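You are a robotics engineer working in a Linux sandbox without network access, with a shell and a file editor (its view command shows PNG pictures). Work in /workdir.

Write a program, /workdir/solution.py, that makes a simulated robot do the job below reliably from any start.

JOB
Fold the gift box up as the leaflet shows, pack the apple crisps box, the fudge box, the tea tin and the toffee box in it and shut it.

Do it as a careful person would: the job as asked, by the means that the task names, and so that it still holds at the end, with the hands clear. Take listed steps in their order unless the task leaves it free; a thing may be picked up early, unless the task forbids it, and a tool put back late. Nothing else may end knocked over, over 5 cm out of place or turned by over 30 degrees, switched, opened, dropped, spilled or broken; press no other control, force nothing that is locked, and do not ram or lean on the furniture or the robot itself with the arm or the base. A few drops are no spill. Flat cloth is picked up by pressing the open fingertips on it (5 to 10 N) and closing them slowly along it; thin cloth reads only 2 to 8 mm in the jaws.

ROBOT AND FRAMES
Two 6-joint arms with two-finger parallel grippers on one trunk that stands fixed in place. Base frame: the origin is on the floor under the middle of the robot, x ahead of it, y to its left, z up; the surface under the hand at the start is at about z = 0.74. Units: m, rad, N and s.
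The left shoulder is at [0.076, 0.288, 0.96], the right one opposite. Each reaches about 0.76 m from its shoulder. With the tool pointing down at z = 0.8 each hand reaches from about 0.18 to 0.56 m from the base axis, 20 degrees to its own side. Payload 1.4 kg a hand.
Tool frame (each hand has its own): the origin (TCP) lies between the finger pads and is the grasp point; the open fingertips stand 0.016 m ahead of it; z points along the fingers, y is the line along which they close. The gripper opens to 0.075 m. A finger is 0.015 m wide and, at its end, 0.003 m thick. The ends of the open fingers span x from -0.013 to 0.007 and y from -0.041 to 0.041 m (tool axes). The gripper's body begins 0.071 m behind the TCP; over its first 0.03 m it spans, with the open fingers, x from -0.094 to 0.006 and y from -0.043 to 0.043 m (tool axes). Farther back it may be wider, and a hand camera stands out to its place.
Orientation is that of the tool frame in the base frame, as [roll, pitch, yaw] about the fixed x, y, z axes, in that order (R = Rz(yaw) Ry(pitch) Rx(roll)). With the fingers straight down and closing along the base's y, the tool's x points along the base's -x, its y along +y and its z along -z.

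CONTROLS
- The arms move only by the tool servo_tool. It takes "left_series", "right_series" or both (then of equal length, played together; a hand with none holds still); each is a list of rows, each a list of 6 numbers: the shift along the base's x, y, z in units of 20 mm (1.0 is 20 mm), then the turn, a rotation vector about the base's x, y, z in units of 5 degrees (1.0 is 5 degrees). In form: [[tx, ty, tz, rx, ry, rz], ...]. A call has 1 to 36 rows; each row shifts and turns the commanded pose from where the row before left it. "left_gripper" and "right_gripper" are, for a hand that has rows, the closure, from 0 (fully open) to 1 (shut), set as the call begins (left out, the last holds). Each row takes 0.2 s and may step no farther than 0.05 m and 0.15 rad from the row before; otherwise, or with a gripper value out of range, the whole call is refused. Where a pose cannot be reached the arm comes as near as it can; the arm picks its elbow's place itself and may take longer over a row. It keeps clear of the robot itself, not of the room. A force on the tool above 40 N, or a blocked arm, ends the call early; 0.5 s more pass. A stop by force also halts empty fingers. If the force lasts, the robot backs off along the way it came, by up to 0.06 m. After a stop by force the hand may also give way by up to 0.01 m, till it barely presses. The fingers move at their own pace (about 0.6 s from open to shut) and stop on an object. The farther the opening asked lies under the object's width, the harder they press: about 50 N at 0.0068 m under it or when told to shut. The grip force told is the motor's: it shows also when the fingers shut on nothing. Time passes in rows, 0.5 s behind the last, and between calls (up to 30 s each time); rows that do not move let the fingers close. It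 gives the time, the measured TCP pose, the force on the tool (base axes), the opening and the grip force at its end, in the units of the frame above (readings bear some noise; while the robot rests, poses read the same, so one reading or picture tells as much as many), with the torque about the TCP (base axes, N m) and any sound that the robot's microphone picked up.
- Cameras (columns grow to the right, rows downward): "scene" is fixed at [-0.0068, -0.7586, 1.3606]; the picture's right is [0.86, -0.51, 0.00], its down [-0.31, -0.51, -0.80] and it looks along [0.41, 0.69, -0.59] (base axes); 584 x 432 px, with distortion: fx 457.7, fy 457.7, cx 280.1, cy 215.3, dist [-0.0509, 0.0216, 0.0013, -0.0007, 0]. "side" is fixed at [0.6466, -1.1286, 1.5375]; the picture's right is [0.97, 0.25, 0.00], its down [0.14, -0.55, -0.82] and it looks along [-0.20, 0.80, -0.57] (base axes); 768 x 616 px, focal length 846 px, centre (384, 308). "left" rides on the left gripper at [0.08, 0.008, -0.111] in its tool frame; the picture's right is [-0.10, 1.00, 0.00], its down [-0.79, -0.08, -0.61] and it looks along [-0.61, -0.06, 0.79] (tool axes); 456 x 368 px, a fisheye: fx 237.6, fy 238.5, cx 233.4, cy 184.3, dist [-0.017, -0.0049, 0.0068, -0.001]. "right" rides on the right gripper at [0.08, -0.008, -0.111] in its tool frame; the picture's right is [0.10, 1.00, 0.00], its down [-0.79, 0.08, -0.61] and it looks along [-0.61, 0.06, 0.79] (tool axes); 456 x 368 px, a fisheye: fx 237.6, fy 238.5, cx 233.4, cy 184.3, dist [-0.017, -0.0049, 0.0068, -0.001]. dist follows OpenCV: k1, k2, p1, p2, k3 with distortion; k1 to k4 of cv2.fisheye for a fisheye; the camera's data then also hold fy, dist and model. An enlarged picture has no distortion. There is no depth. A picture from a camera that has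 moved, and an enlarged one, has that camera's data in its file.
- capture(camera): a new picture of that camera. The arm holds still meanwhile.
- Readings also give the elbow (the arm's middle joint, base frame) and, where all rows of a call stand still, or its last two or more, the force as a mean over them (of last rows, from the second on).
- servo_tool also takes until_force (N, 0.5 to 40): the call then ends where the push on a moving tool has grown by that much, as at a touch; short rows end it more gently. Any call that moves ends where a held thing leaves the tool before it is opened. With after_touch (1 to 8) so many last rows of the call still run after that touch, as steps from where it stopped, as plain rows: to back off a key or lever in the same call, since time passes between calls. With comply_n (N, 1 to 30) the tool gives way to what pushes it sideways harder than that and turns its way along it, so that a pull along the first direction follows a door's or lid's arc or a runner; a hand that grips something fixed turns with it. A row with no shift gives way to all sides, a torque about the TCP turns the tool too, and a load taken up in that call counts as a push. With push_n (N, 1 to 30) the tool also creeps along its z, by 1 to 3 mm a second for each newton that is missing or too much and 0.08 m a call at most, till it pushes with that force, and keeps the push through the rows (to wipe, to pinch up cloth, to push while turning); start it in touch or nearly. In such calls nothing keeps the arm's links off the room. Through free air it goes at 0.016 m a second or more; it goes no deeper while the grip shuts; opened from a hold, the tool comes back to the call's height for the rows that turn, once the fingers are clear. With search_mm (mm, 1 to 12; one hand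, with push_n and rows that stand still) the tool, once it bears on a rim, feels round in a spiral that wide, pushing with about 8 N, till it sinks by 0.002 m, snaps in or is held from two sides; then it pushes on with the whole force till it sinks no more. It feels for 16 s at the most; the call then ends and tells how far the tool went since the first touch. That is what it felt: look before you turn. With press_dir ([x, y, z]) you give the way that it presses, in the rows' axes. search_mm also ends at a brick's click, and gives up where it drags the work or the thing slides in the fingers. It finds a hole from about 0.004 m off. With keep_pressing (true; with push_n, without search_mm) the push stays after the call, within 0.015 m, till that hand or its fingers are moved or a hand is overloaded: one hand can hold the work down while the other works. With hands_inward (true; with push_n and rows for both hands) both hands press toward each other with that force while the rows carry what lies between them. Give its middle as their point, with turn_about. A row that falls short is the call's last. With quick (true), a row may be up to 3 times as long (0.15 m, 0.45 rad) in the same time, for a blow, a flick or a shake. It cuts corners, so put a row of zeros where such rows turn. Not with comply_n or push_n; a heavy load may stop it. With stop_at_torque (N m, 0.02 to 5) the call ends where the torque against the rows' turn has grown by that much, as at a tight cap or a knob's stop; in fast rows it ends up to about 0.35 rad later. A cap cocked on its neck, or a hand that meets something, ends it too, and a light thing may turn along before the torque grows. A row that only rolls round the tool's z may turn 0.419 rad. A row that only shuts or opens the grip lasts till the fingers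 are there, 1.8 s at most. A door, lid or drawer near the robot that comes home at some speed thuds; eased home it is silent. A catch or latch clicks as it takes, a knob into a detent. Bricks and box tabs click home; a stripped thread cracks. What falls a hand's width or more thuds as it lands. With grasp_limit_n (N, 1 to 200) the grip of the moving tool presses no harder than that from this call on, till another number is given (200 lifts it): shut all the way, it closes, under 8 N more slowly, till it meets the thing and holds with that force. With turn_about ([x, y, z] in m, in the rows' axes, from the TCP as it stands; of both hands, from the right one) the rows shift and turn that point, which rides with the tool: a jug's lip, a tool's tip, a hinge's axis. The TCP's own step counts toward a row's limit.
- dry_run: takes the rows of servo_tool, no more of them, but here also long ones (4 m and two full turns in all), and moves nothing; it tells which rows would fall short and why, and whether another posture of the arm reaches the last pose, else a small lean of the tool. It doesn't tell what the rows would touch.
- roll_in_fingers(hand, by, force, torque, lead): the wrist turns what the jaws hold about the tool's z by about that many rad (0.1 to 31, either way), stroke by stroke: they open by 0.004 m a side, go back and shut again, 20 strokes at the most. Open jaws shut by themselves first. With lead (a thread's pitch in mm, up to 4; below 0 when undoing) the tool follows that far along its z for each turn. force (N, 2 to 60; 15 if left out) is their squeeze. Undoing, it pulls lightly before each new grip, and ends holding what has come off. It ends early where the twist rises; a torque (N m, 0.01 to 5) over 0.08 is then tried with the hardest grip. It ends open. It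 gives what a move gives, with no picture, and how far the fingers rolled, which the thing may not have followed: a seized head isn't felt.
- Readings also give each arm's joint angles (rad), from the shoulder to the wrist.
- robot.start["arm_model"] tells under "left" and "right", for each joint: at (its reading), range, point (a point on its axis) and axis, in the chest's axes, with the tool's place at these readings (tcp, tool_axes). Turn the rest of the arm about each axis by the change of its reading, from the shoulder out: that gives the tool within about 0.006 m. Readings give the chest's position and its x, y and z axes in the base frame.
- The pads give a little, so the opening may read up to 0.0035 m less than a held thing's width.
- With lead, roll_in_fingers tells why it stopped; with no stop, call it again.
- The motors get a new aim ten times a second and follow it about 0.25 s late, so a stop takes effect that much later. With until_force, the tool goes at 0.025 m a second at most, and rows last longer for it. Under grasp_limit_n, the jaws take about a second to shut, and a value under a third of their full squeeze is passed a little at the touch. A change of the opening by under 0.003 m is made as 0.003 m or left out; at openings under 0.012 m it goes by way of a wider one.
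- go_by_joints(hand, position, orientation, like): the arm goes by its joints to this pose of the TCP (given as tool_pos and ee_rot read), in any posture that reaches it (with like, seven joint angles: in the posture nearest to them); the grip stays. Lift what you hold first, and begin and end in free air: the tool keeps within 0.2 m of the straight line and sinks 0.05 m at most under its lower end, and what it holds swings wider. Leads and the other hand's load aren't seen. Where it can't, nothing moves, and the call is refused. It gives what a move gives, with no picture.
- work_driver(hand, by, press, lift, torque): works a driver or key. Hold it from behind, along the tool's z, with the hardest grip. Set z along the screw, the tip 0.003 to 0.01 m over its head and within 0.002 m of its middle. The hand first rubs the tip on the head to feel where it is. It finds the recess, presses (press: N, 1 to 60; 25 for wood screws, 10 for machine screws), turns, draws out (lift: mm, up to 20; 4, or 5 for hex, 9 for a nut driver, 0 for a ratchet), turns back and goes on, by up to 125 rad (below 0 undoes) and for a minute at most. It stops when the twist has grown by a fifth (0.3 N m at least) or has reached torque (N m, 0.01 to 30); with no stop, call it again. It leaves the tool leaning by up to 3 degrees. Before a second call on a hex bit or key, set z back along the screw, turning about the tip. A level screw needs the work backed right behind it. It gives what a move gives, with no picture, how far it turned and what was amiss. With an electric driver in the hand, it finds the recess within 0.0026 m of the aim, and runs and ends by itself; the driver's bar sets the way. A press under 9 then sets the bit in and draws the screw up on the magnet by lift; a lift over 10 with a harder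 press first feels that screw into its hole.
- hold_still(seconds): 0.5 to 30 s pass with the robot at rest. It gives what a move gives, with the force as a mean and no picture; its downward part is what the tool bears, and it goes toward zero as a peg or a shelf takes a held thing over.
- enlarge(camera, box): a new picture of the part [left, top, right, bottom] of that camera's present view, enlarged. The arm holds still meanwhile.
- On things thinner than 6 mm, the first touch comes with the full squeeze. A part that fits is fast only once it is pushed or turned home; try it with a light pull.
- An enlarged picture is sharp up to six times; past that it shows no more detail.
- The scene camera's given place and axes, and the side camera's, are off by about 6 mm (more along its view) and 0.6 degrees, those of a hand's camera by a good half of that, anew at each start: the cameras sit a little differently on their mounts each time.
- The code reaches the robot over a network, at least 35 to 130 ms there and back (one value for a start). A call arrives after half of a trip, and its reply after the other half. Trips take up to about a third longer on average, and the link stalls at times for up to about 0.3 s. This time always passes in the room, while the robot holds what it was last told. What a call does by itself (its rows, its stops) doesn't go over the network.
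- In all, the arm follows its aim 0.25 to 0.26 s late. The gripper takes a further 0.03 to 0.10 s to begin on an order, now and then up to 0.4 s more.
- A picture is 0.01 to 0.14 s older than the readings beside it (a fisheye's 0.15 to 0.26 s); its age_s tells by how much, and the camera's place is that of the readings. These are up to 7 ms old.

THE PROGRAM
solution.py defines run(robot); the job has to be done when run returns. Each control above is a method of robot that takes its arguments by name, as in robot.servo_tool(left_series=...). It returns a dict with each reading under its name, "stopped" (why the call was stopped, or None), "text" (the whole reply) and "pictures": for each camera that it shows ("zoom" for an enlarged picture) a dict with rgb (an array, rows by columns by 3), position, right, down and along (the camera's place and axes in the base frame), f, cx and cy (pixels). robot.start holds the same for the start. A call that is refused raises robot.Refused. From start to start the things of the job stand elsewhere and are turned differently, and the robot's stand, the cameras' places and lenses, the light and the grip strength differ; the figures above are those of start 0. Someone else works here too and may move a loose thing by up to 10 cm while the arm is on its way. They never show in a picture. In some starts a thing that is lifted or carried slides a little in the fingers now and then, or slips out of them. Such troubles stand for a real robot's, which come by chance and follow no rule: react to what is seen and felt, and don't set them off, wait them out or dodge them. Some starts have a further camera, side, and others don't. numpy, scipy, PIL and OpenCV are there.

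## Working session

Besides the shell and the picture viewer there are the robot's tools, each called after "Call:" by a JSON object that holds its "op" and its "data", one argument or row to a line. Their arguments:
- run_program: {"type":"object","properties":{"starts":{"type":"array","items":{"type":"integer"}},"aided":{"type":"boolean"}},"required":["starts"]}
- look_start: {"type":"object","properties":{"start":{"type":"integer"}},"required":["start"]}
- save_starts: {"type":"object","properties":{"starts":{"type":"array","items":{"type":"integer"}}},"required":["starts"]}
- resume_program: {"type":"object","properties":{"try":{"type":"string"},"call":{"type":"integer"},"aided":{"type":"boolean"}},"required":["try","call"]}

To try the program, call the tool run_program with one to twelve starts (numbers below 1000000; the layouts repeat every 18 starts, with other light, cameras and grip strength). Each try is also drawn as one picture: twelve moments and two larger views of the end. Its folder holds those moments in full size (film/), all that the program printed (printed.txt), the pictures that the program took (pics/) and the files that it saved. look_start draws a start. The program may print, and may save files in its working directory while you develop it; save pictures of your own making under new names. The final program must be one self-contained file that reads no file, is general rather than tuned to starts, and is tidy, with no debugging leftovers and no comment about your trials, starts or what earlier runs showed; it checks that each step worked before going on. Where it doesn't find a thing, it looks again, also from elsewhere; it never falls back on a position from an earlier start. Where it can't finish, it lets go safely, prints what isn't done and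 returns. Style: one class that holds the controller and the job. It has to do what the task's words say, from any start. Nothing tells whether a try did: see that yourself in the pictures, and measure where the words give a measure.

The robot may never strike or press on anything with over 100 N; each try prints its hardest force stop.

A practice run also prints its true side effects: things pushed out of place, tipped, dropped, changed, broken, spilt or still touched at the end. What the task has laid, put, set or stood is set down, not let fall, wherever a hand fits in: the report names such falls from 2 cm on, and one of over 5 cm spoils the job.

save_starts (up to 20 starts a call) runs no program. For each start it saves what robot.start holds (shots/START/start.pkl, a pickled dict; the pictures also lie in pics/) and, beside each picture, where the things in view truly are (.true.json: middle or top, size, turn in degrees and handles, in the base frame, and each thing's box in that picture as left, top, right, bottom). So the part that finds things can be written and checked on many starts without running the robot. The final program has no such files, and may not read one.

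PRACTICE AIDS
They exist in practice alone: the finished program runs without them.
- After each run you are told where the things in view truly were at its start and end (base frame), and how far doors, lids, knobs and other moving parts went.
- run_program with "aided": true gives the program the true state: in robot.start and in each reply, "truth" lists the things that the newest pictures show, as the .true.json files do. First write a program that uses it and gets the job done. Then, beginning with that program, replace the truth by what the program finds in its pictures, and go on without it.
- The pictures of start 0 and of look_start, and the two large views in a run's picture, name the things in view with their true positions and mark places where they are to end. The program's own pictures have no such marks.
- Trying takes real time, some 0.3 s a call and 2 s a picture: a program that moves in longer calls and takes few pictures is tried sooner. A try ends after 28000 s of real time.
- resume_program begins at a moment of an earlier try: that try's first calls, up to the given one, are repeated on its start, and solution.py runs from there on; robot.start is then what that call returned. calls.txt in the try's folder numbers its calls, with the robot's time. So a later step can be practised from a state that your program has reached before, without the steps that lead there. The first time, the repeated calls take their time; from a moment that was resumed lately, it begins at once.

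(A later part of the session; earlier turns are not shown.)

```bash
cd /workdir; cat src/p1_arm.py
```

```text
class GiftBoxJob:
    """The controller of the two arms and the job that it does."""

    def __init__(self, robot):
        self.robot = robot
        self.reply = robot.start
        self.errors = {hand: np.zeros(18) for hand in SIDE}
        self.scene_error = np.zeros(6)
        self.command = {hand: self.reading(hand) for hand in SIDE}
        self.adrift = set(SIDE)
        self.heard = ''
        self.box = np.zeros(3)
        self.first_place = np.zeros(3)
        self.folds = {}
        self.items = {}
        self.ears = {}
        self.anchor = None

    # ---------------------------------------------------------------- kinematics

    @staticmethod
    def links(hand, joints):
        """The joints' places and axes, and the pose of the tool."""
        heading = spin(Z * joints[0])
        shoulder = SHOULDER[hand] + heading[:, 0] * 20
        elbow = shoulder + heading @ spin(Y * joints[1])[:, 2] * UPPER_ARM
        pitch = elbow + heading @ spin(Y * joints[1:3].sum())[:, 2] * FOREARM
        pitched = heading @ spin(Y * joints[1:4].sum())
        wrist = pitch + pitched[:, 2] * WRIST_LINK
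        tool = pitched @ spin(X * joints[4]) @ spin(Z * joints[5])
        places = np.array([SHOULDER[hand], shoulder, elbow, pitch, wrist, wrist])
        axes = np.array([Z, heading[:, 1], heading[:, 1], heading[:, 1], pitched[:, 0], tool[:, 2]])
        return places, axes, (wrist - tool @ WRIST, tool)

    @staticmethod
    def solve(hand, pose):
        """The joint angles of a pose, and by how much the arm could stretch farther."""
        wrist = pose[0] + pose[1] @ WRIST - SHOULDER[hand]
        heading = np.arctan2(wrist[1], wrist[0])
        tool = spin(-Z * heading) @ pose[1]
        yaw = -np.arcsin(np.clip(tool[1, 2], -1, 1))
        pitch = np.arctan2(tool[0, 2], tool[2, 2]) % (2 * np.pi)
        rest = (spin(Y * pitch) @ spin(X * yaw)).T @ tool
        out = np.hypot(*wrist[:2]) - 20 - WRIST_LINK * np.sin(pitch)
        up = wrist[2] - WRIST_LINK * np.cos(pitch)
        bend = (out ** 2 + up ** 2 - UPPER_ARM ** 2 - FOREARM ** 2) / (2 * UPPER_ARM * FOREARM)
        elbow = np.arccos(np.clip(bend, -1, 1))
        shoulder = np.arctan2(out, up) - np.arctan2(FOREARM * np.sin(elbow), UPPER_ARM + FOREARM * np.cos(elbow))
        joints = [heading, shoulder, elbow, pitch - shoulder - elbow, yaw, np.arctan2(rest[1, 0], rest[0, 0])]
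        return np.array(joints), UPPER_ARM + FOREARM - np.hypot(out, up)

    def truly(self, hand, reading, errors=None):
        """Where the tool is when the motors read this pose."""
        errors = self.errors[hand] if errors is None else errors
        tip, tool = self.links(hand, self.solve(hand, reading)[0] + errors[:6])[2]
        base = spin(errors[9:12])
        return SHOULDER[hand] + base @ (tip - SHOULDER[hand]) + errors[6:9], base @ tool

    def motors(self, hand, pose):
        """What the motors read when the tool truly has this pose, and the stretch that is left."""
        errors = self.errors[hand]
        base = spin(errors[9:12]).T
        tip = SHOULDER[hand] + base @ (pose[0] - errors[6:9] - SHOULDER[hand])
        joints, stretch = self.solve(hand, (tip, base @ pose[1]))
        return joints - errors[:6], stretch

    def room(self, hand, pose):
        """Margins to the joints' ends, the full stretch and the robot's stand; below zero is too near."""
        joints, stretch = self.motors(hand, pose)
        tip, tool = self.links(hand, joints)[2]
        hull = tip + HULL @ tool.T
        plate = np.maximum(hull[:, 0] - 195, hull[:, 2] - 120)
        column = np.linalg.norm((hull - SHOULDER[hand])[:, :2], axis=1) - 85
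        ends = np.r_[joints - JOINT_LOW, JOINT_HIGH - joints] - 0.04
        return np.r_[ends, (stretch - 5) / 150, plate / 150, column / 150]

    def reachable(self, hand, pose):
        """The pose, leant about the fingertips by as little as the arm needs."""
        tip, tool = pose
        for _ in range(30):
            margins = self.room(hand, (tip, tool))
            short = margins < 0
            if not short.any():
                break
            slopes = np.array([(self.room(hand, (tip, spin(axis * 0.01) @ tool)) - margins)[short] / 0.01
                               for axis in (X, Y, Z)]).T
            lean = np.linalg.solve(slopes.T @ slopes + 0.02 * np.eye(3), slopes.T @ (0.004 - margins[short]))
            tool = spin(lean * min(1, 0.05 / (np.linalg.norm(lean) + 1e-9))) @ tool
        return tip, tool

    # ---------------------------------------------------------------- poses in the box's frame

    def axes(self):
        return turn(Z, self.box[2])

    def world(self, point):
        return np.r_[self.box[:2], 0] + self.axes() @ np.asarray(point, float)

    def local(self, point):
        return self.axes().T @ (point - np.r_[self.box[:2], 0])

    def at(self, point, orientation, part=(0, 0, 0)):
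        """The pose that puts a part of the hand on a point of the box's frame."""
        tool = self.axes() @ orientation
        return self.world(point) - tool @ np.asarray(part, float), tool

    def hinged(self, pose, point, axis, angle):
        """The pose swung about a line of the box's frame."""
        centre, swing = self.world(point), turn(self.axes() @ axis, angle)
        return centre + swing @ (pose[0] - centre), swing @ pose[1]

    def loaded(self, hand, pose, force, moment=(0, 0, 0), part=(0, 0, 0)):
        """The command at which the soft arm, held at the pose, exerts this force and moment."""
        pose = self.reachable(hand, pose)
        joints = self.solve(hand, pose)[0]
        places, axes, _ = self.links(hand, joints)
        levers = (pose[0] + pose[1] @ np.asarray(part, float) - places) / 1000
        torques = np.cross(axes, levers) @ self.axes() @ force + axes @ self.axes() @ moment
        return self.links(hand, joints + torques / JOINT_STIFFNESS)[2]

    def press(self, hand, point, orientation, force, part=(0, 0, 0), moment=(0, 0, 0)):
        return self.loaded(hand, self.at(point, orientation, part), force, moment, part)

    # ---------------------------------------------------------------- readings and moves

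    def reading(self, hand):
        tool = Rotation.from_euler('xyz', self.reply[hand + '_ee_rot']).as_matrix()
        return np.array(self.reply[hand + '_tool_pos']) * 1000 - TABLE + tool[:, 2] * TCP_TO_TIP, tool

    def pose(self, hand):
        return self.truly(hand, self.reading(hand))

    def aim(self, hand):
        return self.truly(hand, self.command[hand])

    def tip(self, hand, part=(0, 0, 0)):
        """Where a part of the hand is, in the box's frame."""
        tip, tool = self.pose(hand)
        return self.local(tip + tool @ np.asarray(part, float))

    def gap(self, hand):
        return self.reply[hand + '_opening'] * 1000

    def rows(self, ways, step):
        """The hands' ways, kept abreast, as poses of the motors that lie one row apart."""
        last = {hand: self.aim(hand) for hand in ways}
        rows = {hand: [] for hand in ways}
        for index in range(max(map(len, ways.values()))):
            goal = {hand: way[min(index, len(way) - 1)] for hand, way in ways.items()}
            goal = {hand: self.reachable(hand, pose) for hand, pose in goal.items()}
            swing = {hand: between(last[hand][1], goal[hand][1]) for hand in ways}
            count = max(max(np.linalg.norm(goal[hand][0] - last[hand][0]) / step,
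                            np.linalg.norm(swing[hand]) / 0.12, 1) for hand in ways)
            for share in np.linspace(0, 1, int(np.ceil(count)) + 1)[1:]:
                for hand, (tip, tool) in last.items():
                    pose = tip + (goal[hand][0] - tip) * share, spin(swing[hand] * share) @ tool
                    rows[hand].append(self.links(hand, self.motors(hand, pose)[0])[2])
            last = goal
        return rows

    def series(self, hand, poses):
        """Poses of the motors as rows of servo_tool."""
        chain = [backed(pose, TCP_TO_TIP) for pose in [self.command[hand]] + poses]
        return [np.r_[(b[0] - a[0]) / 20, np.degrees(between(a[1], b[1])) / 5].tolist()
                for a, b in zip(chain, chain[1:])]

    def play(self, ways, gaps=None, step=15, squeeze=None):
        """Move the hands together through their poses. Returns whether they went all the way."""
        rows = self.rows(ways, step)
        options = {hand + '_gripper': float(1 - gap / FULL_GAP) for hand, gap in (gaps or {}).items()}
        if squeeze:
            options['grasp_limit_n'] = squeeze
        self.heard = ''
        while any(rows.values()):
            before = dict(self.command)
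            now = {hand: poses[:36] for hand, poses in rows.items()}
            options.update({hand + '_series': self.series(hand, poses) for hand, poses in now.items()})
            self.reply, options = self.robot.servo_tool(**options), {}
            self.heard += self.reply['text']
            self.adrift |= {hand for hand in rows if hand + ' hand out of reach' in self.reply['text']}
            stop = self.reply['stopped']
            if not stop:
                self.command.update({hand: poses[-1] for hand, poses in now.items()})
                rows = {hand: poses[36:] for hand, poses in rows.items()}
                continue
            # A stop makes both commands the measured poses, so a hand that held still must press anew.
            self.command = {hand: self.reading(hand) for hand in SIDE}
            self.adrift.clear()
            rest = {hand: [self.truly(hand, before[hand])] for hand in SIDE if hand not in rows}
            if 'left the tool' not in stop:
                if rest:
                    self.play(rest)
                return False
            row = int(stop.split('row ')[1].split()[0])
            for hand, poses in rows.items():
                rest[hand] = [self.truly(hand, pose) for pose in poses[min(row, len(poses)) - 1:]]
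            rows = self.rows(rest, step)
        return True

    def move(self, hand, way, gap=None, **options):
        return self.play({hand: way}, None if gap is None else {hand: gap}, **options)

    def grip(self, hand, gap, rows=3, **options):
        self.move(hand, [self.aim(hand)] * rows, gap, **options)
        return self.gap(hand)

    def sweep(self, hand, start, goal):
        """A straight way for the fingertips along which the tool turns as the joints do."""
        start, goal = self.reachable(hand, start), self.reachable(hand, goal)
        first, last = self.solve(hand, start)[0], self.solve(hand, goal)[0]
        count = int(max(np.linalg.norm(goal[0] - start[0]) / 34, np.abs(last - first).max() / 0.115)) + 2
        return [(start[0] + (goal[0] - start[0]) * share, self.links(hand, first + (last - first) * share)[2][1])
                for share in np.linspace(0, 1, count)[1:-1]] + [goal]

    def travel(self, hand, *poses, gap=None):
        """Go through free air, with a short rest at each pose so that no corner is cut."""
        way, last = [], self.aim(hand)
        for pose in poses:
            way += self.sweep(hand, last, pose) + [pose]
            last = pose
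        self.require(self.move(hand, way, gap, step=35), 'the %s hand met something on its way' % hand)
        if hand in self.adrift:
            self.realign(hand)

    def realign(self, hand):
        """Make the robot's commanded pose the one that is kept here again."""
        tcp, tool = backed(self.command[hand], TCP_TO_TIP)
        try:
            self.reply = self.robot.go_by_joints(hand=hand, position=((tcp + TABLE) / 1000).tolist(),
                                                 orientation=Rotation.from_matrix(tool).as_euler('xyz').tolist())
        except self.robot.Refused:
            raise RuntimeError('the %s arm cannot get to where it has to work' % hand) from None
        self.adrift.discard(hand)

    def settle(self, hand, pose, gap=None):
        """Come to a pose in free air, and make up for what friction leaves of the way."""
        self.move(hand, [pose, pose], gap)
        miss = pose[0] - self.pose(hand)[0]
        if 1.5 < np.linalg.norm(miss) < 10:
            self.move(hand, [shifted(pose, miss)])

    @staticmethod
    def require(condition, trouble):
        if not condition:
            raise RuntimeError(trouble)
```

```bash
cd /workdir; cat src/p6_sides.py
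```

```text
    # ---------------------------------------------------------------- the side walls

    def abreast(self, hand, point, lean, finger=0, force=(0, 0), moment=0, u=-22, back=-20):
        """A loaded pose at the hand's own side of the box. Point and force are given as (outward, up)."""
        side = SIDE[hand]
        return self.press(hand, [u, point[0] * side, point[1]], tilt(0, back, lean * side),
                          [0, force[0] * side, force[1]], (6, finger * side, 0), X * moment * side)

    def follow(self, holder):
        """Let the box's place go with the hand that holds it."""
        tip = self.pose(holder)[0]
        if self.anchor is not None:
            self.box = self.box + np.r_[(tip - self.anchor)[:2], 0]
        self.anchor = tip

    def lift_side(self, hand):
        """While the other hand tips the box, get a finger under the side panel, lift it and pinch it."""
        side, holder = SIDE[hand], OTHER[hand]
        held = self.pose(holder)

        def tipped(angle):
            return self.loaded(holder, self.hinged(held, [0, -105 * side, 0], X * side, angle), -Z * 10,
                               X * side * angle * 0.02)

        def under(angle, force):
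            point = SIDE_CREASE + 130.5 * arc(angle) + 2 * arc(angle - 90) - 20 * arc(36)
            return self.abreast(hand, point, 54, 28, force * arc(angle + 90))

        self.approach(hand, self.abreast(hand, [215, 130], 20), FULL_GAP, height=110)
        self.locate(hand)
        self.anchor = held[0]
        ready = self.abreast(hand, [258, 12], 54, 28)
        self.travel(hand, shifted(ready, Z * 40), gap=56)
        self.play({holder: [tipped(angle) for angle in (0, 3, 6, 7, 7)], hand: [shifted(ready, Z * 20), ready]})
        self.move(hand, [self.abreast(hand, [217, 12], 54, 28)], step=12)
        #D self.peek('under')
        self.play({holder: [tipped(angle) for angle in range(6, -1, -1)],
                   hand: [under(angle, (angle - 12) / 7) for angle in np.linspace(13, 20, 7)]})
        self.move(hand, [under(angle, 1.4) for angle in (24, 28, 32, 36)])
        self.follow(holder)
        #D self.peek('side up')
        self.move(hand, [self.at_ridge(hand, 36, 36, out, finger) for out, finger in ((30, 11), (-1, 4), (-1, 0))],
                  20, step=12)
        return 1.3 < self.grip(hand, 0, squeeze=200) < 5

    def at_ridge(self, hand, outer, inner, out, finger=0, force=(0, 0), moment=0):
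        """The jaws round the inner wall, their tips near the ridge; both walls' slopes are given."""
        point = SIDE_CREASE + WALL_HEIGHT * arc(outer) + out * arc(inner)
        return self.abreast(hand, point, 90 - inner, finger, force, moment)

    def crease_side(self, hand):
        """Kink a side panel at its ridge and raise its outer wall, so that both will give way there later."""
        for _ in range(3):
            if self.lift_side(hand):
                break
            self.move(hand, [self.at_ridge(hand, 36, 36, 100)], 56, step=20)
        else:
            raise RuntimeError('a side panel could not be lifted')
        kink = ((32, 50, 1), (26, 62, 2), (20, 72, 3), (14, 82, 3), (8, 90, 3), (3, 96, 4), (0, 103, 6),
                (0, 113, 8), (0, 113, 8))
        self.move(hand, [self.at_ridge(hand, outer, inner, 1.5, 0, (0, -force), 0.3) for outer, inner, force in kink],
                  step=12)
        #D self.peek('kinked')
        self.move(hand, [self.at_ridge(hand, 3, 101, 2, 0, (0, -2))]
                  + [self.at_ridge(hand, outer, 92, 2, 0, 2.5 * min(1, outer / 25) * arc(outer + 90))
                     for outer in (*range(10, 91, 10), 92, 92)])
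        #D self.peek('raised')
        self.move(hand, [self.at_ridge(hand, outer, inner, 2) for outer, inner in ((80, 95), (65, 100), (50, 100))])
        self.follow(OTHER[hand])
        self.move(hand, [self.at_ridge(hand, 50, 100, out) for out in (2, 85)], 37, step=20)
        self.folds.update({('outer', SIDE[hand]): 42, ('ridge', SIDE[hand]): 47})
        #D self.peek('side free')

    def prepare_sides(self):
        """With the back wall held upright, each hand in turn folds its front ear in and creases its side panel."""
        holder = self.raise_wall('left', np.array([415.0, 0, 0]), press=10)
        for hand in OTHER[holder], holder:
            if hand == holder:
                self.hand_over(OTHER[hand])
                self.swing(OTHER[hand], 93, press=10)
            self.tuck_front_ear(hand)
            self.crease_side(hand)

    def clamp_ears(self, hand):
        """Pinch both ears of one side together, while the other hand brings the two walls upright."""
        side, helper = SIDE[hand], OTHER[hand]
        tool = tilt(0, -30)
        point = np.array([-0.5, EAR_CREASE * side, 13])
        self.approach(hand, backed(self.at(point, tool), 130), FULL_GAP, height=135)
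        self.locate(hand, loose=['front'])
        self.move(hand, [backed(self.at(point, tool), 65)] * 2, 30, step=25)
        self.settle(hand, self.at(point, tool))
        self.require(self.grip(hand, 0, rows=5, squeeze=14) > 1.3, 'the ears of a side were missed')
        self.move(hand, [self.press(hand, point, tool, -Z * 5)] * 2)
        #D self.peek('clamped')
        del self.ears[helper]
        self.move(helper, [self.at(self.tip(helper), tilt(0, -36))] * 2, step=20)
        self.grip(helper, 22, rows=1)
        front = np.clip(self.folds['front'], 78, 90)
        u, z = 32 * arc(front) + 34 * arc(front + 90)
        ear = self.at(FRONT_CREASE + [-u, -EAR_CREASE * side, z], tilt(0, -32))
        self.move(helper, [ear] * 2, step=12)
        self.grip(helper, 0, squeeze=200)
        self.move(helper, [self.loaded(helper, self.hinged(ear, FRONT_CREASE, Y, angle), -Z * force, Y * moment)
                           for angle, force, moment in [(46 - front / 2, 4, 0.2), (92 - front, 6, 0.45)]
                           + [(94 - front, 8, 0.7)] * 3])
        self.grip(hand, 0, rows=2, squeeze=200)
        self.move(hand, [self.press(hand, self.tip(hand), tool, -Z * 10)] * 2)
        ear = self.hinged(ear, FRONT_CREASE, Y, 92 - front)
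        self.move(helper, [ear] * 2, step=20)
        self.move(helper, [ear, ear, shifted(ear, Z * 100)], 22, step=25)
        self.folds.update(front=90, back=90)
        #D self.peek('walls upright')

    def roll_side(self, hand):
        """Raise the outer wall with one finger while the other rolls the inner wall down into the box."""
        def raising(outer, radius, lean, gap, force=0, away=(0, 0)):
            point = SIDE_CREASE + radius * arc(outer) + 2 * arc(outer - 90) + away
            return self.abreast(hand, point, lean, gap / 2, force * arc(outer + 90), u=-12)

        self.approach(hand, self.abreast(hand, [200, 170], 20), FULL_GAP, height=135)
        self.locate(hand, loose=[('outer', SIDE[hand])])
        self.anchor = self.pose(OTHER[hand])[0]
        self.travel(hand, raising(35, 55, 50, 58, 0, (75, 60)), gap=58)
        self.move(hand, [raising(35, 55, 50, 58, 0, (70, 0))] * 2, step=25)
        self.move(hand, [raising(35, 55, 50, 58, 1), raising(45, 55, 50, 58, 2)], step=12)
        #D self.peek('funnel')
        for outer, radius, lean, gap in ((60, 55, 42, 50), (75, 54, 35, 45), (90, 50, 32, 42)):
            self.move(hand, [raising(outer, radius, lean, gap, 3)] * 2, gap, step=12)
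        self.follow(OTHER[hand])
        #D self.peek('outer up')
        for inner, radius, lean, force in ((110, 28, 30, 4), (130, 35, 22, 3.5), (150, 43, 10, 3), (162, 46, 2, 1)):
            point = [96.2, 64.8] + radius * arc(90 + inner) + 2.5 * arc(inner)
            gap = (104.5 - point[0]) / cos(lean)
            self.move(hand, [self.abreast(hand, point, lean, -gap / 2, (0, -force), u=-12)] * 2, gap)
        self.follow(OTHER[hand])
        #D self.peek('rolled')

    def latch_side(self, hand):
        """Squeeze the rolled wall and press its ridge down with the palm. Returns whether the tabs clicked."""
        inward, tool = -Y * SIDE[hand], tilt(0, -47)
        point = np.array([28, 99.7 * SIDE[hand], 24])
        palm = point + tool @ PALM_EDGE
        self.move(hand, [self.at(point + inward * 7, tool)] * 2)
        self.move(hand, [self.at(point + inward * 3, tool)] + [self.at(point, tool)] * 5, 8.4)
        heard = self.heard
        #D self.peek('squeezed')
        for force, height in ((5, 69), (9, 68), (13, 67), (16, 66)):
            if 'click' not in heard:
                pose = self.press(hand, [*palm[:2], height], tilt(0, -47 - 0.6 * max(0, force - 10)),
                                  [1, 0, -force], PALM_EDGE)
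                self.move(hand, [pose] * 3)
                heard += self.heard
        self.move(hand, [self.at(point, tool)] * 3)
        self.grip(hand, 30, rows=2)
        #D self.peek('latched %s' % heard.count('click'))
        return 'click' in heard

    def close_side(self, hand):
        side = SIDE[hand]
        for _ in range(3):
            self.roll_side(hand)
            if self.latch_side(hand):
                self.folds.update({('outer', side): 90, ('ridge', side): 82, ('inner', side): 98})
                return
            self.move(hand, [shifted(self.aim(hand), [-20, 0, 110])], FULL_GAP, step=20)
        raise RuntimeError('the tabs of a side wall did not click')

    def let_go(self, hand):
        pose = self.at(self.tip(hand), tilt(0, -30))
        self.move(hand, [pose] * 2)
        self.move(hand, [pose, pose, shifted(pose, [-10, 0, 110])], 30, step=25)

    def roll_sides(self):
        """Close one side while the ears of the other are clamped, then hold that wall and close the second."""
        first = next(iter(self.ears))
        second = OTHER[first]
        self.clamp_ears(second)
        self.close_side(first)
        tool, point = tilt(0, -30), np.array([-2, 99.7 * SIDE[first], 22])
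        self.move(first, [self.at(point + Z * 8, tool)] + [self.at(point, tool)] * 2)
        self.require(6 < self.grip(first, 0, rows=4, squeeze=200) < 13, 'a side wall did not stay rolled')
        self.move(first, [self.press(first, self.tip(first), tool, -Z * 8)] * 2)
        self.let_go(second)
        self.close_side(second)
        for hand in second, first:
            self.let_go(hand)
        #D self.peek('tray')
```

```bash
cd /workdir; cat src/p5_walls.py; cat src/p3_survey.py; cat src/p8_run.py
```

```text
    # ---------------------------------------------------------------- holding the box

    def within_reach(self, hand, point, body, back, left=0):
        """The orientation, leant toward the robot by as much as it takes to reach the point."""
        while back > -36 and self.room(hand, self.at(point, tilt(body, back, left)))[12] < 0.05:
            back -= 3
        return tilt(body, back, left)

    def hold(self, hand, point, orientation, force=(0, 0, -15), look=True):
        """Press the shut fingertips on the card."""
        self.approach(hand, backed(self.at(point, orientation), 125), FULL_GAP if look else 0)
        if look:
            self.locate(hand)
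        pose = self.at(point, orientation)
        way = [backed(pose, 125), backed(pose, 10), pose, pose]
        self.move(hand, way + [self.loaded(hand, pose, force)] * 3, 0, squeeze=200)

    def unhold(self, hand):
        pose = self.pose(hand)
        self.move(hand, [pose, pose, backed(pose, 110)])

    # ---------------------------------------------------------------- back ears and back wall

    def crease_back_ear(self, hand):
        """Lift a flat ear by the friction of one pad on its edge, get under it and lay it right over."""
        side, holder = SIDE[hand], OTHER[hand]
        hinge, out = np.array([87, EAR_CREASE * side, 0]), Y * side
        spot = [85, -49 * side, 4]
        self.hold(holder, spot, self.within_reach(holder, spot, 0, -10, -22 * side), look=False)
        tool = self.within_reach(hand, hinge + out * 40, 0, -8, 10 * side)
        pad = fingertip(tool, out, 45)
        self.approach(hand, self.at(hinge + out * 68 + Z * 110, tool, pad), FULL_GAP)
        self.locate(hand)

        def push(angle, radius, inward=0, onward=0, down=0):
            along, across = out * cos(angle) + Z * sin(angle), Z * cos(angle) - out * sin(angle)
            return self.press(hand, hinge + radius * along, turn(X, -side * max(0, angle - 100) / 12) @ tool,
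                              onward * across - inward * along - Z * down, pad)

        self.move(hand, [shifted(push(0, 68), Z * 12)] * 2, 45, step=25)
        self.move(hand, [push(2, 68)] + [push(0, 68, down=6)] * 2 + [push(0, 58, down=3)] * 2
                  + [push(0, EAR_LENGTH, force, down=3.5) for force in (1.7, 3.3, 5, 5)])
        self.move(hand, [push(angle, EAR_LENGTH, 4, 1.5) for angle in range(0, 57, 4)], step=6)
        #D self.peek('ear up')
        self.move(hand, [push(50, 62), push(30, 77), push(3, 71), push(5, EAR_LENGTH)], step=12)
        way = [push(angle, np.interp(angle, [0, 45], [EAR_LENGTH, 42]), 0, 0.5 + angle / 80)
               for angle in range(10, 161, 6)]
        self.move(hand, way + [push(168, 40, 0, 4)] + [push(171, 40, 0, 7)] * 3, step=10)
        #D self.peek('ear over')
        self.move(hand, [shifted(push(angle, 48), self.axes() @ out * 5) for angle in range(165, 60, -12)]
                  + [push(45, 90), push(60, 125)], step=20)
        self.folds['back ear', side] = 90
        self.unhold(holder)
        self.rest(holder)
        #D self.peek('ear free')

    def ear_pose(self, hand, wall, lean, aside=0):
        """The jaws round the hand's own back ear, with the back wall at that angle."""
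        u, z = 34 * arc(wall) + 35 * arc(wall + 90)
        return self.at(BACK_CREASE + [u, (EAR_CREASE + aside) * SIDE[hand], z], tilt(0, lean))

    def ear_lean(self, hand, most):
        """The farthest lean toward the lid at which the hand can take its ear, clear of the wing."""
        wall = self.folds.get('back', 0)
        lean = min(most, 42 - 0.85 * wall)
        while lean > -30 and self.room(hand, self.ear_pose(hand, wall, lean)).min() < 0.02:
            lean -= 3
        return lean

    def take_ear(self, hand, most=24):
        """Pinch the back ear, so that the wall turns as the tool does. Returns whether the ear is in the jaws."""
        pose = self.ear_pose(hand, self.folds.get('back', 0), self.ear_lean(hand, most))
        self.approach(hand, backed(pose, 100), FULL_GAP, height=135)
        self.locate(hand, loose=['back'] if self.folds.get('back') else [])
        wall, lean = self.folds.get('back', 0), self.ear_lean(hand, most)
        pose = self.ear_pose(hand, wall, lean)
        self.move(hand, [backed(pose, 70)] + [backed(pose, 35)] * 2, 46, step=25)
        self.settle(hand, pose)
        if 1.3 < self.grip(hand, 0, rows=4, squeeze=200) < 5:
            self.ears[hand] = wall, lean
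            return True
        self.move(hand, [pose, pose, backed(pose, 70)], 46)
        return False

    def swing(self, hand, goal, place=None, press=2):
        """Turn the back wall by the pinched ear, and then slide the box to another place."""
        (start, lean), origin, way = self.ears[hand], self.box, []

        def pose(wall, force):
            held = self.ear_pose(hand, wall, lean + start - wall)
            moment = np.clip(wall / 60, 0, 0.25) - force * (BACK_CREASE - self.local(held[0]))[0] / 1000
            return self.loaded(hand, held, -Z * force, -Y * moment * (goal >= start and force < 5))

        way += [pose(wall, 2) for wall in np.linspace(start, goal, int(abs(goal - start) / 6) + 2)]
        if place is not None:
            shift = place - origin
            for share in np.linspace(0, 1, int(max(np.linalg.norm(shift[:2]) / 13, abs(shift[2]) / 3)) + 2):
                self.box = origin + shift * share
                way.append(pose(goal, 1))
        self.require(self.move(hand, way + [pose(goal, press)] * 2), 'the back wall did not turn')
        self.ears[hand], self.folds['back'] = (goal, lean + start - goal), goal
        self.require(self.gap(hand) > 1.3, 'the back ear slipped out of the fingers')

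    def leave_ear(self, hand):
        del self.ears[hand]
        pose = self.pose(hand)
        self.move(hand, [pose] * 2, step=20)
        self.grip(hand, 26, rows=1)
        self.move(hand, [shifted(backed(pose, 40), Z * 10), shifted(backed(pose, 80), Z * 40)], step=25)

    def stand_back_ear(self, hand):
        for _ in range(3):
            self.crease_back_ear(hand)
            if self.take_ear(hand, -8):
                return
        raise RuntimeError('a back ear could not be lifted')

    def back_ears(self):
        """Stand both back ears up, and by the first of them pull the blank straight in front of the robot."""
        def strain(hand):
            return max(np.linalg.norm((self.world([87, v * SIDE[hand], 0]) - SHOULDER[who])[:2])
                       for who, v in ((hand, 150), (OTHER[hand], -50)))

        first = min(SIDE, key=strain)
        self.stand_back_ear(first)
        self.swing(first, 0, np.array([self.first_place[0] - 15, 0, 0]), press=1)
        self.leave_ear(first)
        self.locate(first)
        self.rest(first)
        self.stand_back_ear(OTHER[first])
        self.leave_ear(OTHER[first])

    def hand_over(self, hand):
        """Take the back wall by this hand's ear, and free the other hand."""
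        self.require(self.take_ear(hand) or self.take_ear(hand), 'a back ear was missed')
        if OTHER[hand] in self.ears:
            self.leave_ear(OTHER[hand])

    def raise_wall(self, hand, place, press=2):
        """Bring the back wall upright by its ears, hand over hand. Returns the hand that holds it.

        As the lid rises it clears the leaflet, and the box moves out from the robot to its place."""
        for _ in range(6):
            self.hand_over(hand)
            wall, lean = self.ears[hand]
            top = min(93, wall + lean + 44)
            if wall < 30:
                self.swing(hand, min(top, 36), np.minimum(place, [self.first_place[0] + 105, 0, 0]))
            self.swing(hand, top, place if top > 55 else None, press if top == 93 else 2)
            #D self.peek('stroke')
            if top == 93:
                return hand
            hand = OTHER[hand]
        raise RuntimeError('the back wall could not be raised')

    def back_wall(self):
        """Crease the back wall, so that it stays half up."""
        x = min(self.first_place[0] + 160, 424)
        hand = 'left' if self.tip('left')[1] < -self.tip('right')[1] else 'right'
        for _ in range(2):
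            hand = self.raise_wall(hand, np.array([x, -10, np.interp(x, [390, 424], [-10, -20])]))
            self.rest(OTHER[hand], height=130)
            self.swing(hand, 56)
            self.leave_ear(hand)
            self.folds['back'] = 44
            self.locate(hand, loose=['back'])
            if self.folds['back'] > 35:
                return self.rest(hand, height=130)
        raise RuntimeError('the back wall did not stay up')

    # ---------------------------------------------------------------- front wall and front ears

    def straddle(self, span, left):
        """Open the right hand over the front wall. Returns its poses under load, one finger on either side."""
        def pose(angle, on_far, on_near, gap=span - 2):
            tool = turn(Y, angle) @ tilt(90, 0, left)
            moment = np.cross(turn(Y, angle) @ X * -gap / 1000, -Z * on_near)
            return self.press('right', [span - 123.5, -57, CARD - 7 * sin(left)], tool, -Z * (on_far + on_near),
                              fingertip(tool, X, gap), moment)

        self.approach('right', shifted(pose(-2.3, 0, 0, FULL_GAP), Z * 110), FULL_GAP, height=110)
        self.locate('right', loose=['front'] if 'front' in self.folds else [])
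        return pose

    def pry(self):
        """Bite the front wall's edge against the floor and rock the hand, so that the wall comes off the table."""
        pose = self.straddle(67, 0)
        self.settle('right', shifted(pose(-2.3, 0, 0, FULL_GAP), Z * 8))
        self.move('right', [pose(-2.3, 13 * share, 12 * share, FULL_GAP) for share in (0.2, 0.5, 1, 1)])
        self.move('right', [pose(-2.3, 13, 12)] * 3, 0, squeeze=20)
        self.move('right', [pose(angle, 21, -1) for angle in np.linspace(-2, 44, 12)])
        #D self.peek('pried')
        self.grip('right', FULL_GAP, rows=1)
        self.move('right', [shifted(pose(44, 0, 0, FULL_GAP), Z * lift) for lift in (2, 45)], step=20)
        self.folds['front'] = 24

    def front_wall(self):
        """Pry the front wall off the table, pinch it upright and lay it over so that it will stand."""
        for attempt in range(6):
            self.pry()
            pose = self.straddle(65, -20)
            if self.folds['front'] < 23 - 2 * attempt:
                continue
            self.settle('right', shifted(pose(-2.3, 0, 0, FULL_GAP), Z * 8))
            self.move('right', [pose(-2.3, force, 0, FULL_GAP) for force in (3, 10, 17, 17)])
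            for gap in (58, 46, 32, 18, 4):
                self.move('right', [pose(-2, 6 + gap / 5, 0, gap)] * 2, max(gap - 8, 0), squeeze=45)
            #D self.peek('pinched')
            if 1.3 < self.gap('right') < 5:
                break
            self.unhold('right')
        else:
            raise RuntimeError('the front wall could not be lifted')
        self.folds['front'] = 86
        self.box[:2] += self.axes()[:2, 0] * (self.tip('right') - FRONT_CREASE)[0]
        self.hold('left', [16, 2, 4], tilt(-55, 9, 35), (-3, 0, -22), look=False)
        self.overfold()
        self.unhold('left')

    def overfold(self):
        hinge, tool = FRONT_CREASE - Y * 62, tilt(105, -22, -25)
        pad = fingertip(tool, -X, 28)

        def push(angle, force):
            along, onward = Z * sin(angle) - X * cos(angle), Z * cos(angle) + X * sin(angle)
            return self.press('right', hinge + 45 * along - 2 * onward, tool, force * onward, pad)

        self.move('right', [self.press('right', hinge + 45 * share * (Z * sin(80) - X * cos(80)) - 2 * X,
                                       tilt(90 + 15 * share, -22 * share, -25), 4 * X, pad)
                            for share in np.linspace(0.1, 1, 5)], 28, step=12)
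        self.move('right', [push(angle, np.interp(angle, [120, 136, 168], [4.5, 5, 9])) for angle in range(88, 169, 8)]
                  + [push(176, 12)] + [push(176, 16)] * 3)
        #D self.peek('overfolded')
        self.move('right', [push(angle, max(0, angle - 95) / 7) for angle in range(170, 79, -10)]
                  + [self.at(hinge + shift, tool, pad) for shift in ([-18, 0, 50], [-22, 0, 90])], step=20)
        self.folds.update({('front ear', side): -38 for side in (1, -1)})
        self.rest('right')
        #D self.peek('front wall')

    def tuck_front_ear(self, hand):
        """Sweep the ear round with one finger and squeeze it on to the front wall."""
        side = SIDE[hand]

        def push(angle, gap, force=1):
            tool = tilt(-90 * side, np.interp(angle, [-55, 30], [12, 0]), 22 * side)
            point = [-65 + 38 * sin(angle) - 4 * max(0, cos(angle)), side * (EAR_CREASE + 38 * cos(angle)), 46]
            onward = X * cos(angle) - Y * side * sin(angle)
            return self.press(hand, point, tool, force * (angle < 125) * onward, fingertip(tool, X, gap) - 9 * X)

        for _ in range(3):
            self.approach(hand, shifted(push(-55, 45, 0), Z * 80), FULL_GAP, height=120)
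            self.locate(hand)
            self.move(hand, [shifted(push(-55, 45, 0), Z * 40)] * 2, 45, step=25)
            self.move(hand, [push(-55, 45, 0)] * 2 + [push(angle, 45) for angle in range(-45, 106, 10)])
            self.move(hand, [push(120, 34), push(130, 34)], 34)
            self.move(hand, [push(150, 18), push(178, 3), push(178, 3)], 0, squeeze=200)
            doubled = 3.4 < self.gap(hand) < 12
            #D self.peek('tucked')
            self.move(hand, [shifted(push(130, 34, 0), Z * lift) for lift in (0, 20, 50)], 34)
            if doubled:
                self.folds['front ear', side] = 91
                return
        raise RuntimeError('a front ear could not be folded in')

    # ---------------------------------------------------------------- getting about and looking round

    @staticmethod
    def raised(pose, height):
        """The pose, lifted till all of the hand is above that height."""
        return shifted(pose, Z * max(0, height - (pose[0] + HULL @ pose[1].T)[:, 2].min()))

    def approach(self, hand, pose, gap=None, height=90):
        """Go up, across above the height, and down to a pose in free air."""
        self.travel(hand, self.raised(self.aim(hand), height), self.raised(pose, height), pose, gap=gap)

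    def rest(self, hand, height=90):
        self.approach(hand, (np.array([310, 370 * SIDE[hand], 190.0]), tilt()), height=height)

    def survey(self):
        """Find the blank, calibrate both arms and the cameras against it, and find the items."""
        views = [self.view(*shot) for shot in self.robot.start['pictures'].items()]
        self.box = self.search(views, np.arange(-48, 49, 3))
        for hand in SIDE:
            self.rest(hand)
        for _ in range(3):
            views = []
            for hand, side in SIDE.items():
                for body, back, left, height, u in CALIBRATION_POSES:
                    tool = tilt(body * side, back, left * side)
                    target = np.clip(self.world([u, 0, 0]), [0, -80, 0], [440, 80, 0])
                    tip = np.maximum(target + tool[:, 2] * height / tool[2, 2], [270, -np.inf, 0])
                    self.travel(hand, (tip, tool), gap=FULL_GAP)
                    views.append(self.look(hand))
                self.rest(hand)
            views = [view for view in views + [self.look('scene')] if self.resect(view)]
            if len(views) > 18 and np.percentile(self.adjust(views), 85) < 4.5:
                break
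            self.box = self.search([self.look(camera) for camera in ('scene', *SIDE)], np.arange(-60, 61, 3))
        else:
            raise RuntimeError('the blank was not found')
        self.first_place = self.box.copy()
        for name in ITEMS:
            if self.sight(name, views) > 0.1:
                self.scout(name)

    def locate(self, *cameras, loose=()):
        """Find the box anew, and the angles of the loose folds, from where these cameras now are."""
        def best(boxes):
            starts = [{**self.folds, **{key: self.folds.get(key, 0) + more for key in loose}}
                      for more in ((0, -14, 14, -28) if loose else (0,))]
            return max((self.align(views, box, start, [10, 10, 4], [1, 0.003], loose)
                        for box in boxes for start in starts), key=lambda trial: trial[3])

        views = [self.look(camera) for camera in cameras]
        fit = best([self.box])
        if fit[3] < 85:
            views += [self.look(camera) for camera in ('scene', *SIDE) if camera not in cameras]
            fit = best([self.box, self.search(views, self.box[2] + np.arange(-30, 31, 3))])
            self.require(fit[3] > 70, 'the box was lost from view')
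        #D self.report(views, fit, loose)
        self.box, self.folds = fit[:2]

    def sight(self, name, views):
        """Note where an item shows best in these pictures. Returns the misfit."""
        place, misfit = min((self.spot(view, name) for view in views), key=lambda found: found[1])
        if misfit < 0.14:
            self.items[name] = place
        return misfit

    def scout(self, name):
        """Look for an item all over the table, from one place after another."""
        views = [self.look('scene')]
        for hand, side in SIDE.items():
            for x, y, body, back, left in ((330, 380, 0, 0, 0), (450, 380, 0, -30, 0), (360, 280, -75, -10, 25)):
                if self.sight(name, views) > 0.08:
                    pose = np.array([x, y * side, 230.0]), tilt(body * side, back, left * side)
                    self.approach(hand, pose, FULL_GAP)
                    views.append(self.look(hand))
            self.rest(hand)
        self.require(self.sight(name, views) < 0.14, 'the %s was not found' % name)

    # ---------------------------------------------------------------- the job

    def withdraw(self):
        """Set down an item that is still held, open both hands and lift them clear."""
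        for hand in SIDE:
            try:
                if 30 < self.gap(hand) < 60 and self.reply[hand + '_grip_force'] > 4:
                    tip, tool = self.pose(hand)
                    self.move(hand, [(tip * [1, 1, 0] + Z * 12, tool)], step=10)
                self.move(hand, [self.pose(hand)] * 3, min(self.gap(hand) + 20, FULL_GAP))
                self.move(hand, [self.raised(self.aim(hand), 150)])
            except self.robot.Refused as refusal:
                print('The %s hand could not be drawn back: %s' % (hand, refusal))

    def run(self):
        steps = [('find the blank and the items', self.survey),
                 ('set the items aside', self.clear_table),
                 ('fold the back ears', self.back_ears),
                 ('fold the back wall', self.back_wall),
                 ('fold the front wall', self.front_wall),
                 ('fold the front ears and crease the sides', self.prepare_sides),
                 ('roll and latch the side walls', self.roll_sides),
                 ('pack the items', self.pack_items),
                 ('shut the lid', self.shut_lid)]
        for index, (_, step) in enumerate(steps):
            try:
                step()
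            except (RuntimeError, self.robot.Refused) as trouble:
                self.withdraw()
                print('Stopped: %s. Not done: %s.' % (trouble, ', '.join(what for what, _ in steps[index:])))
                return
        print('The box is folded, packed and shut.')


def run(robot):
    GiftBoxJob(robot).run()
```

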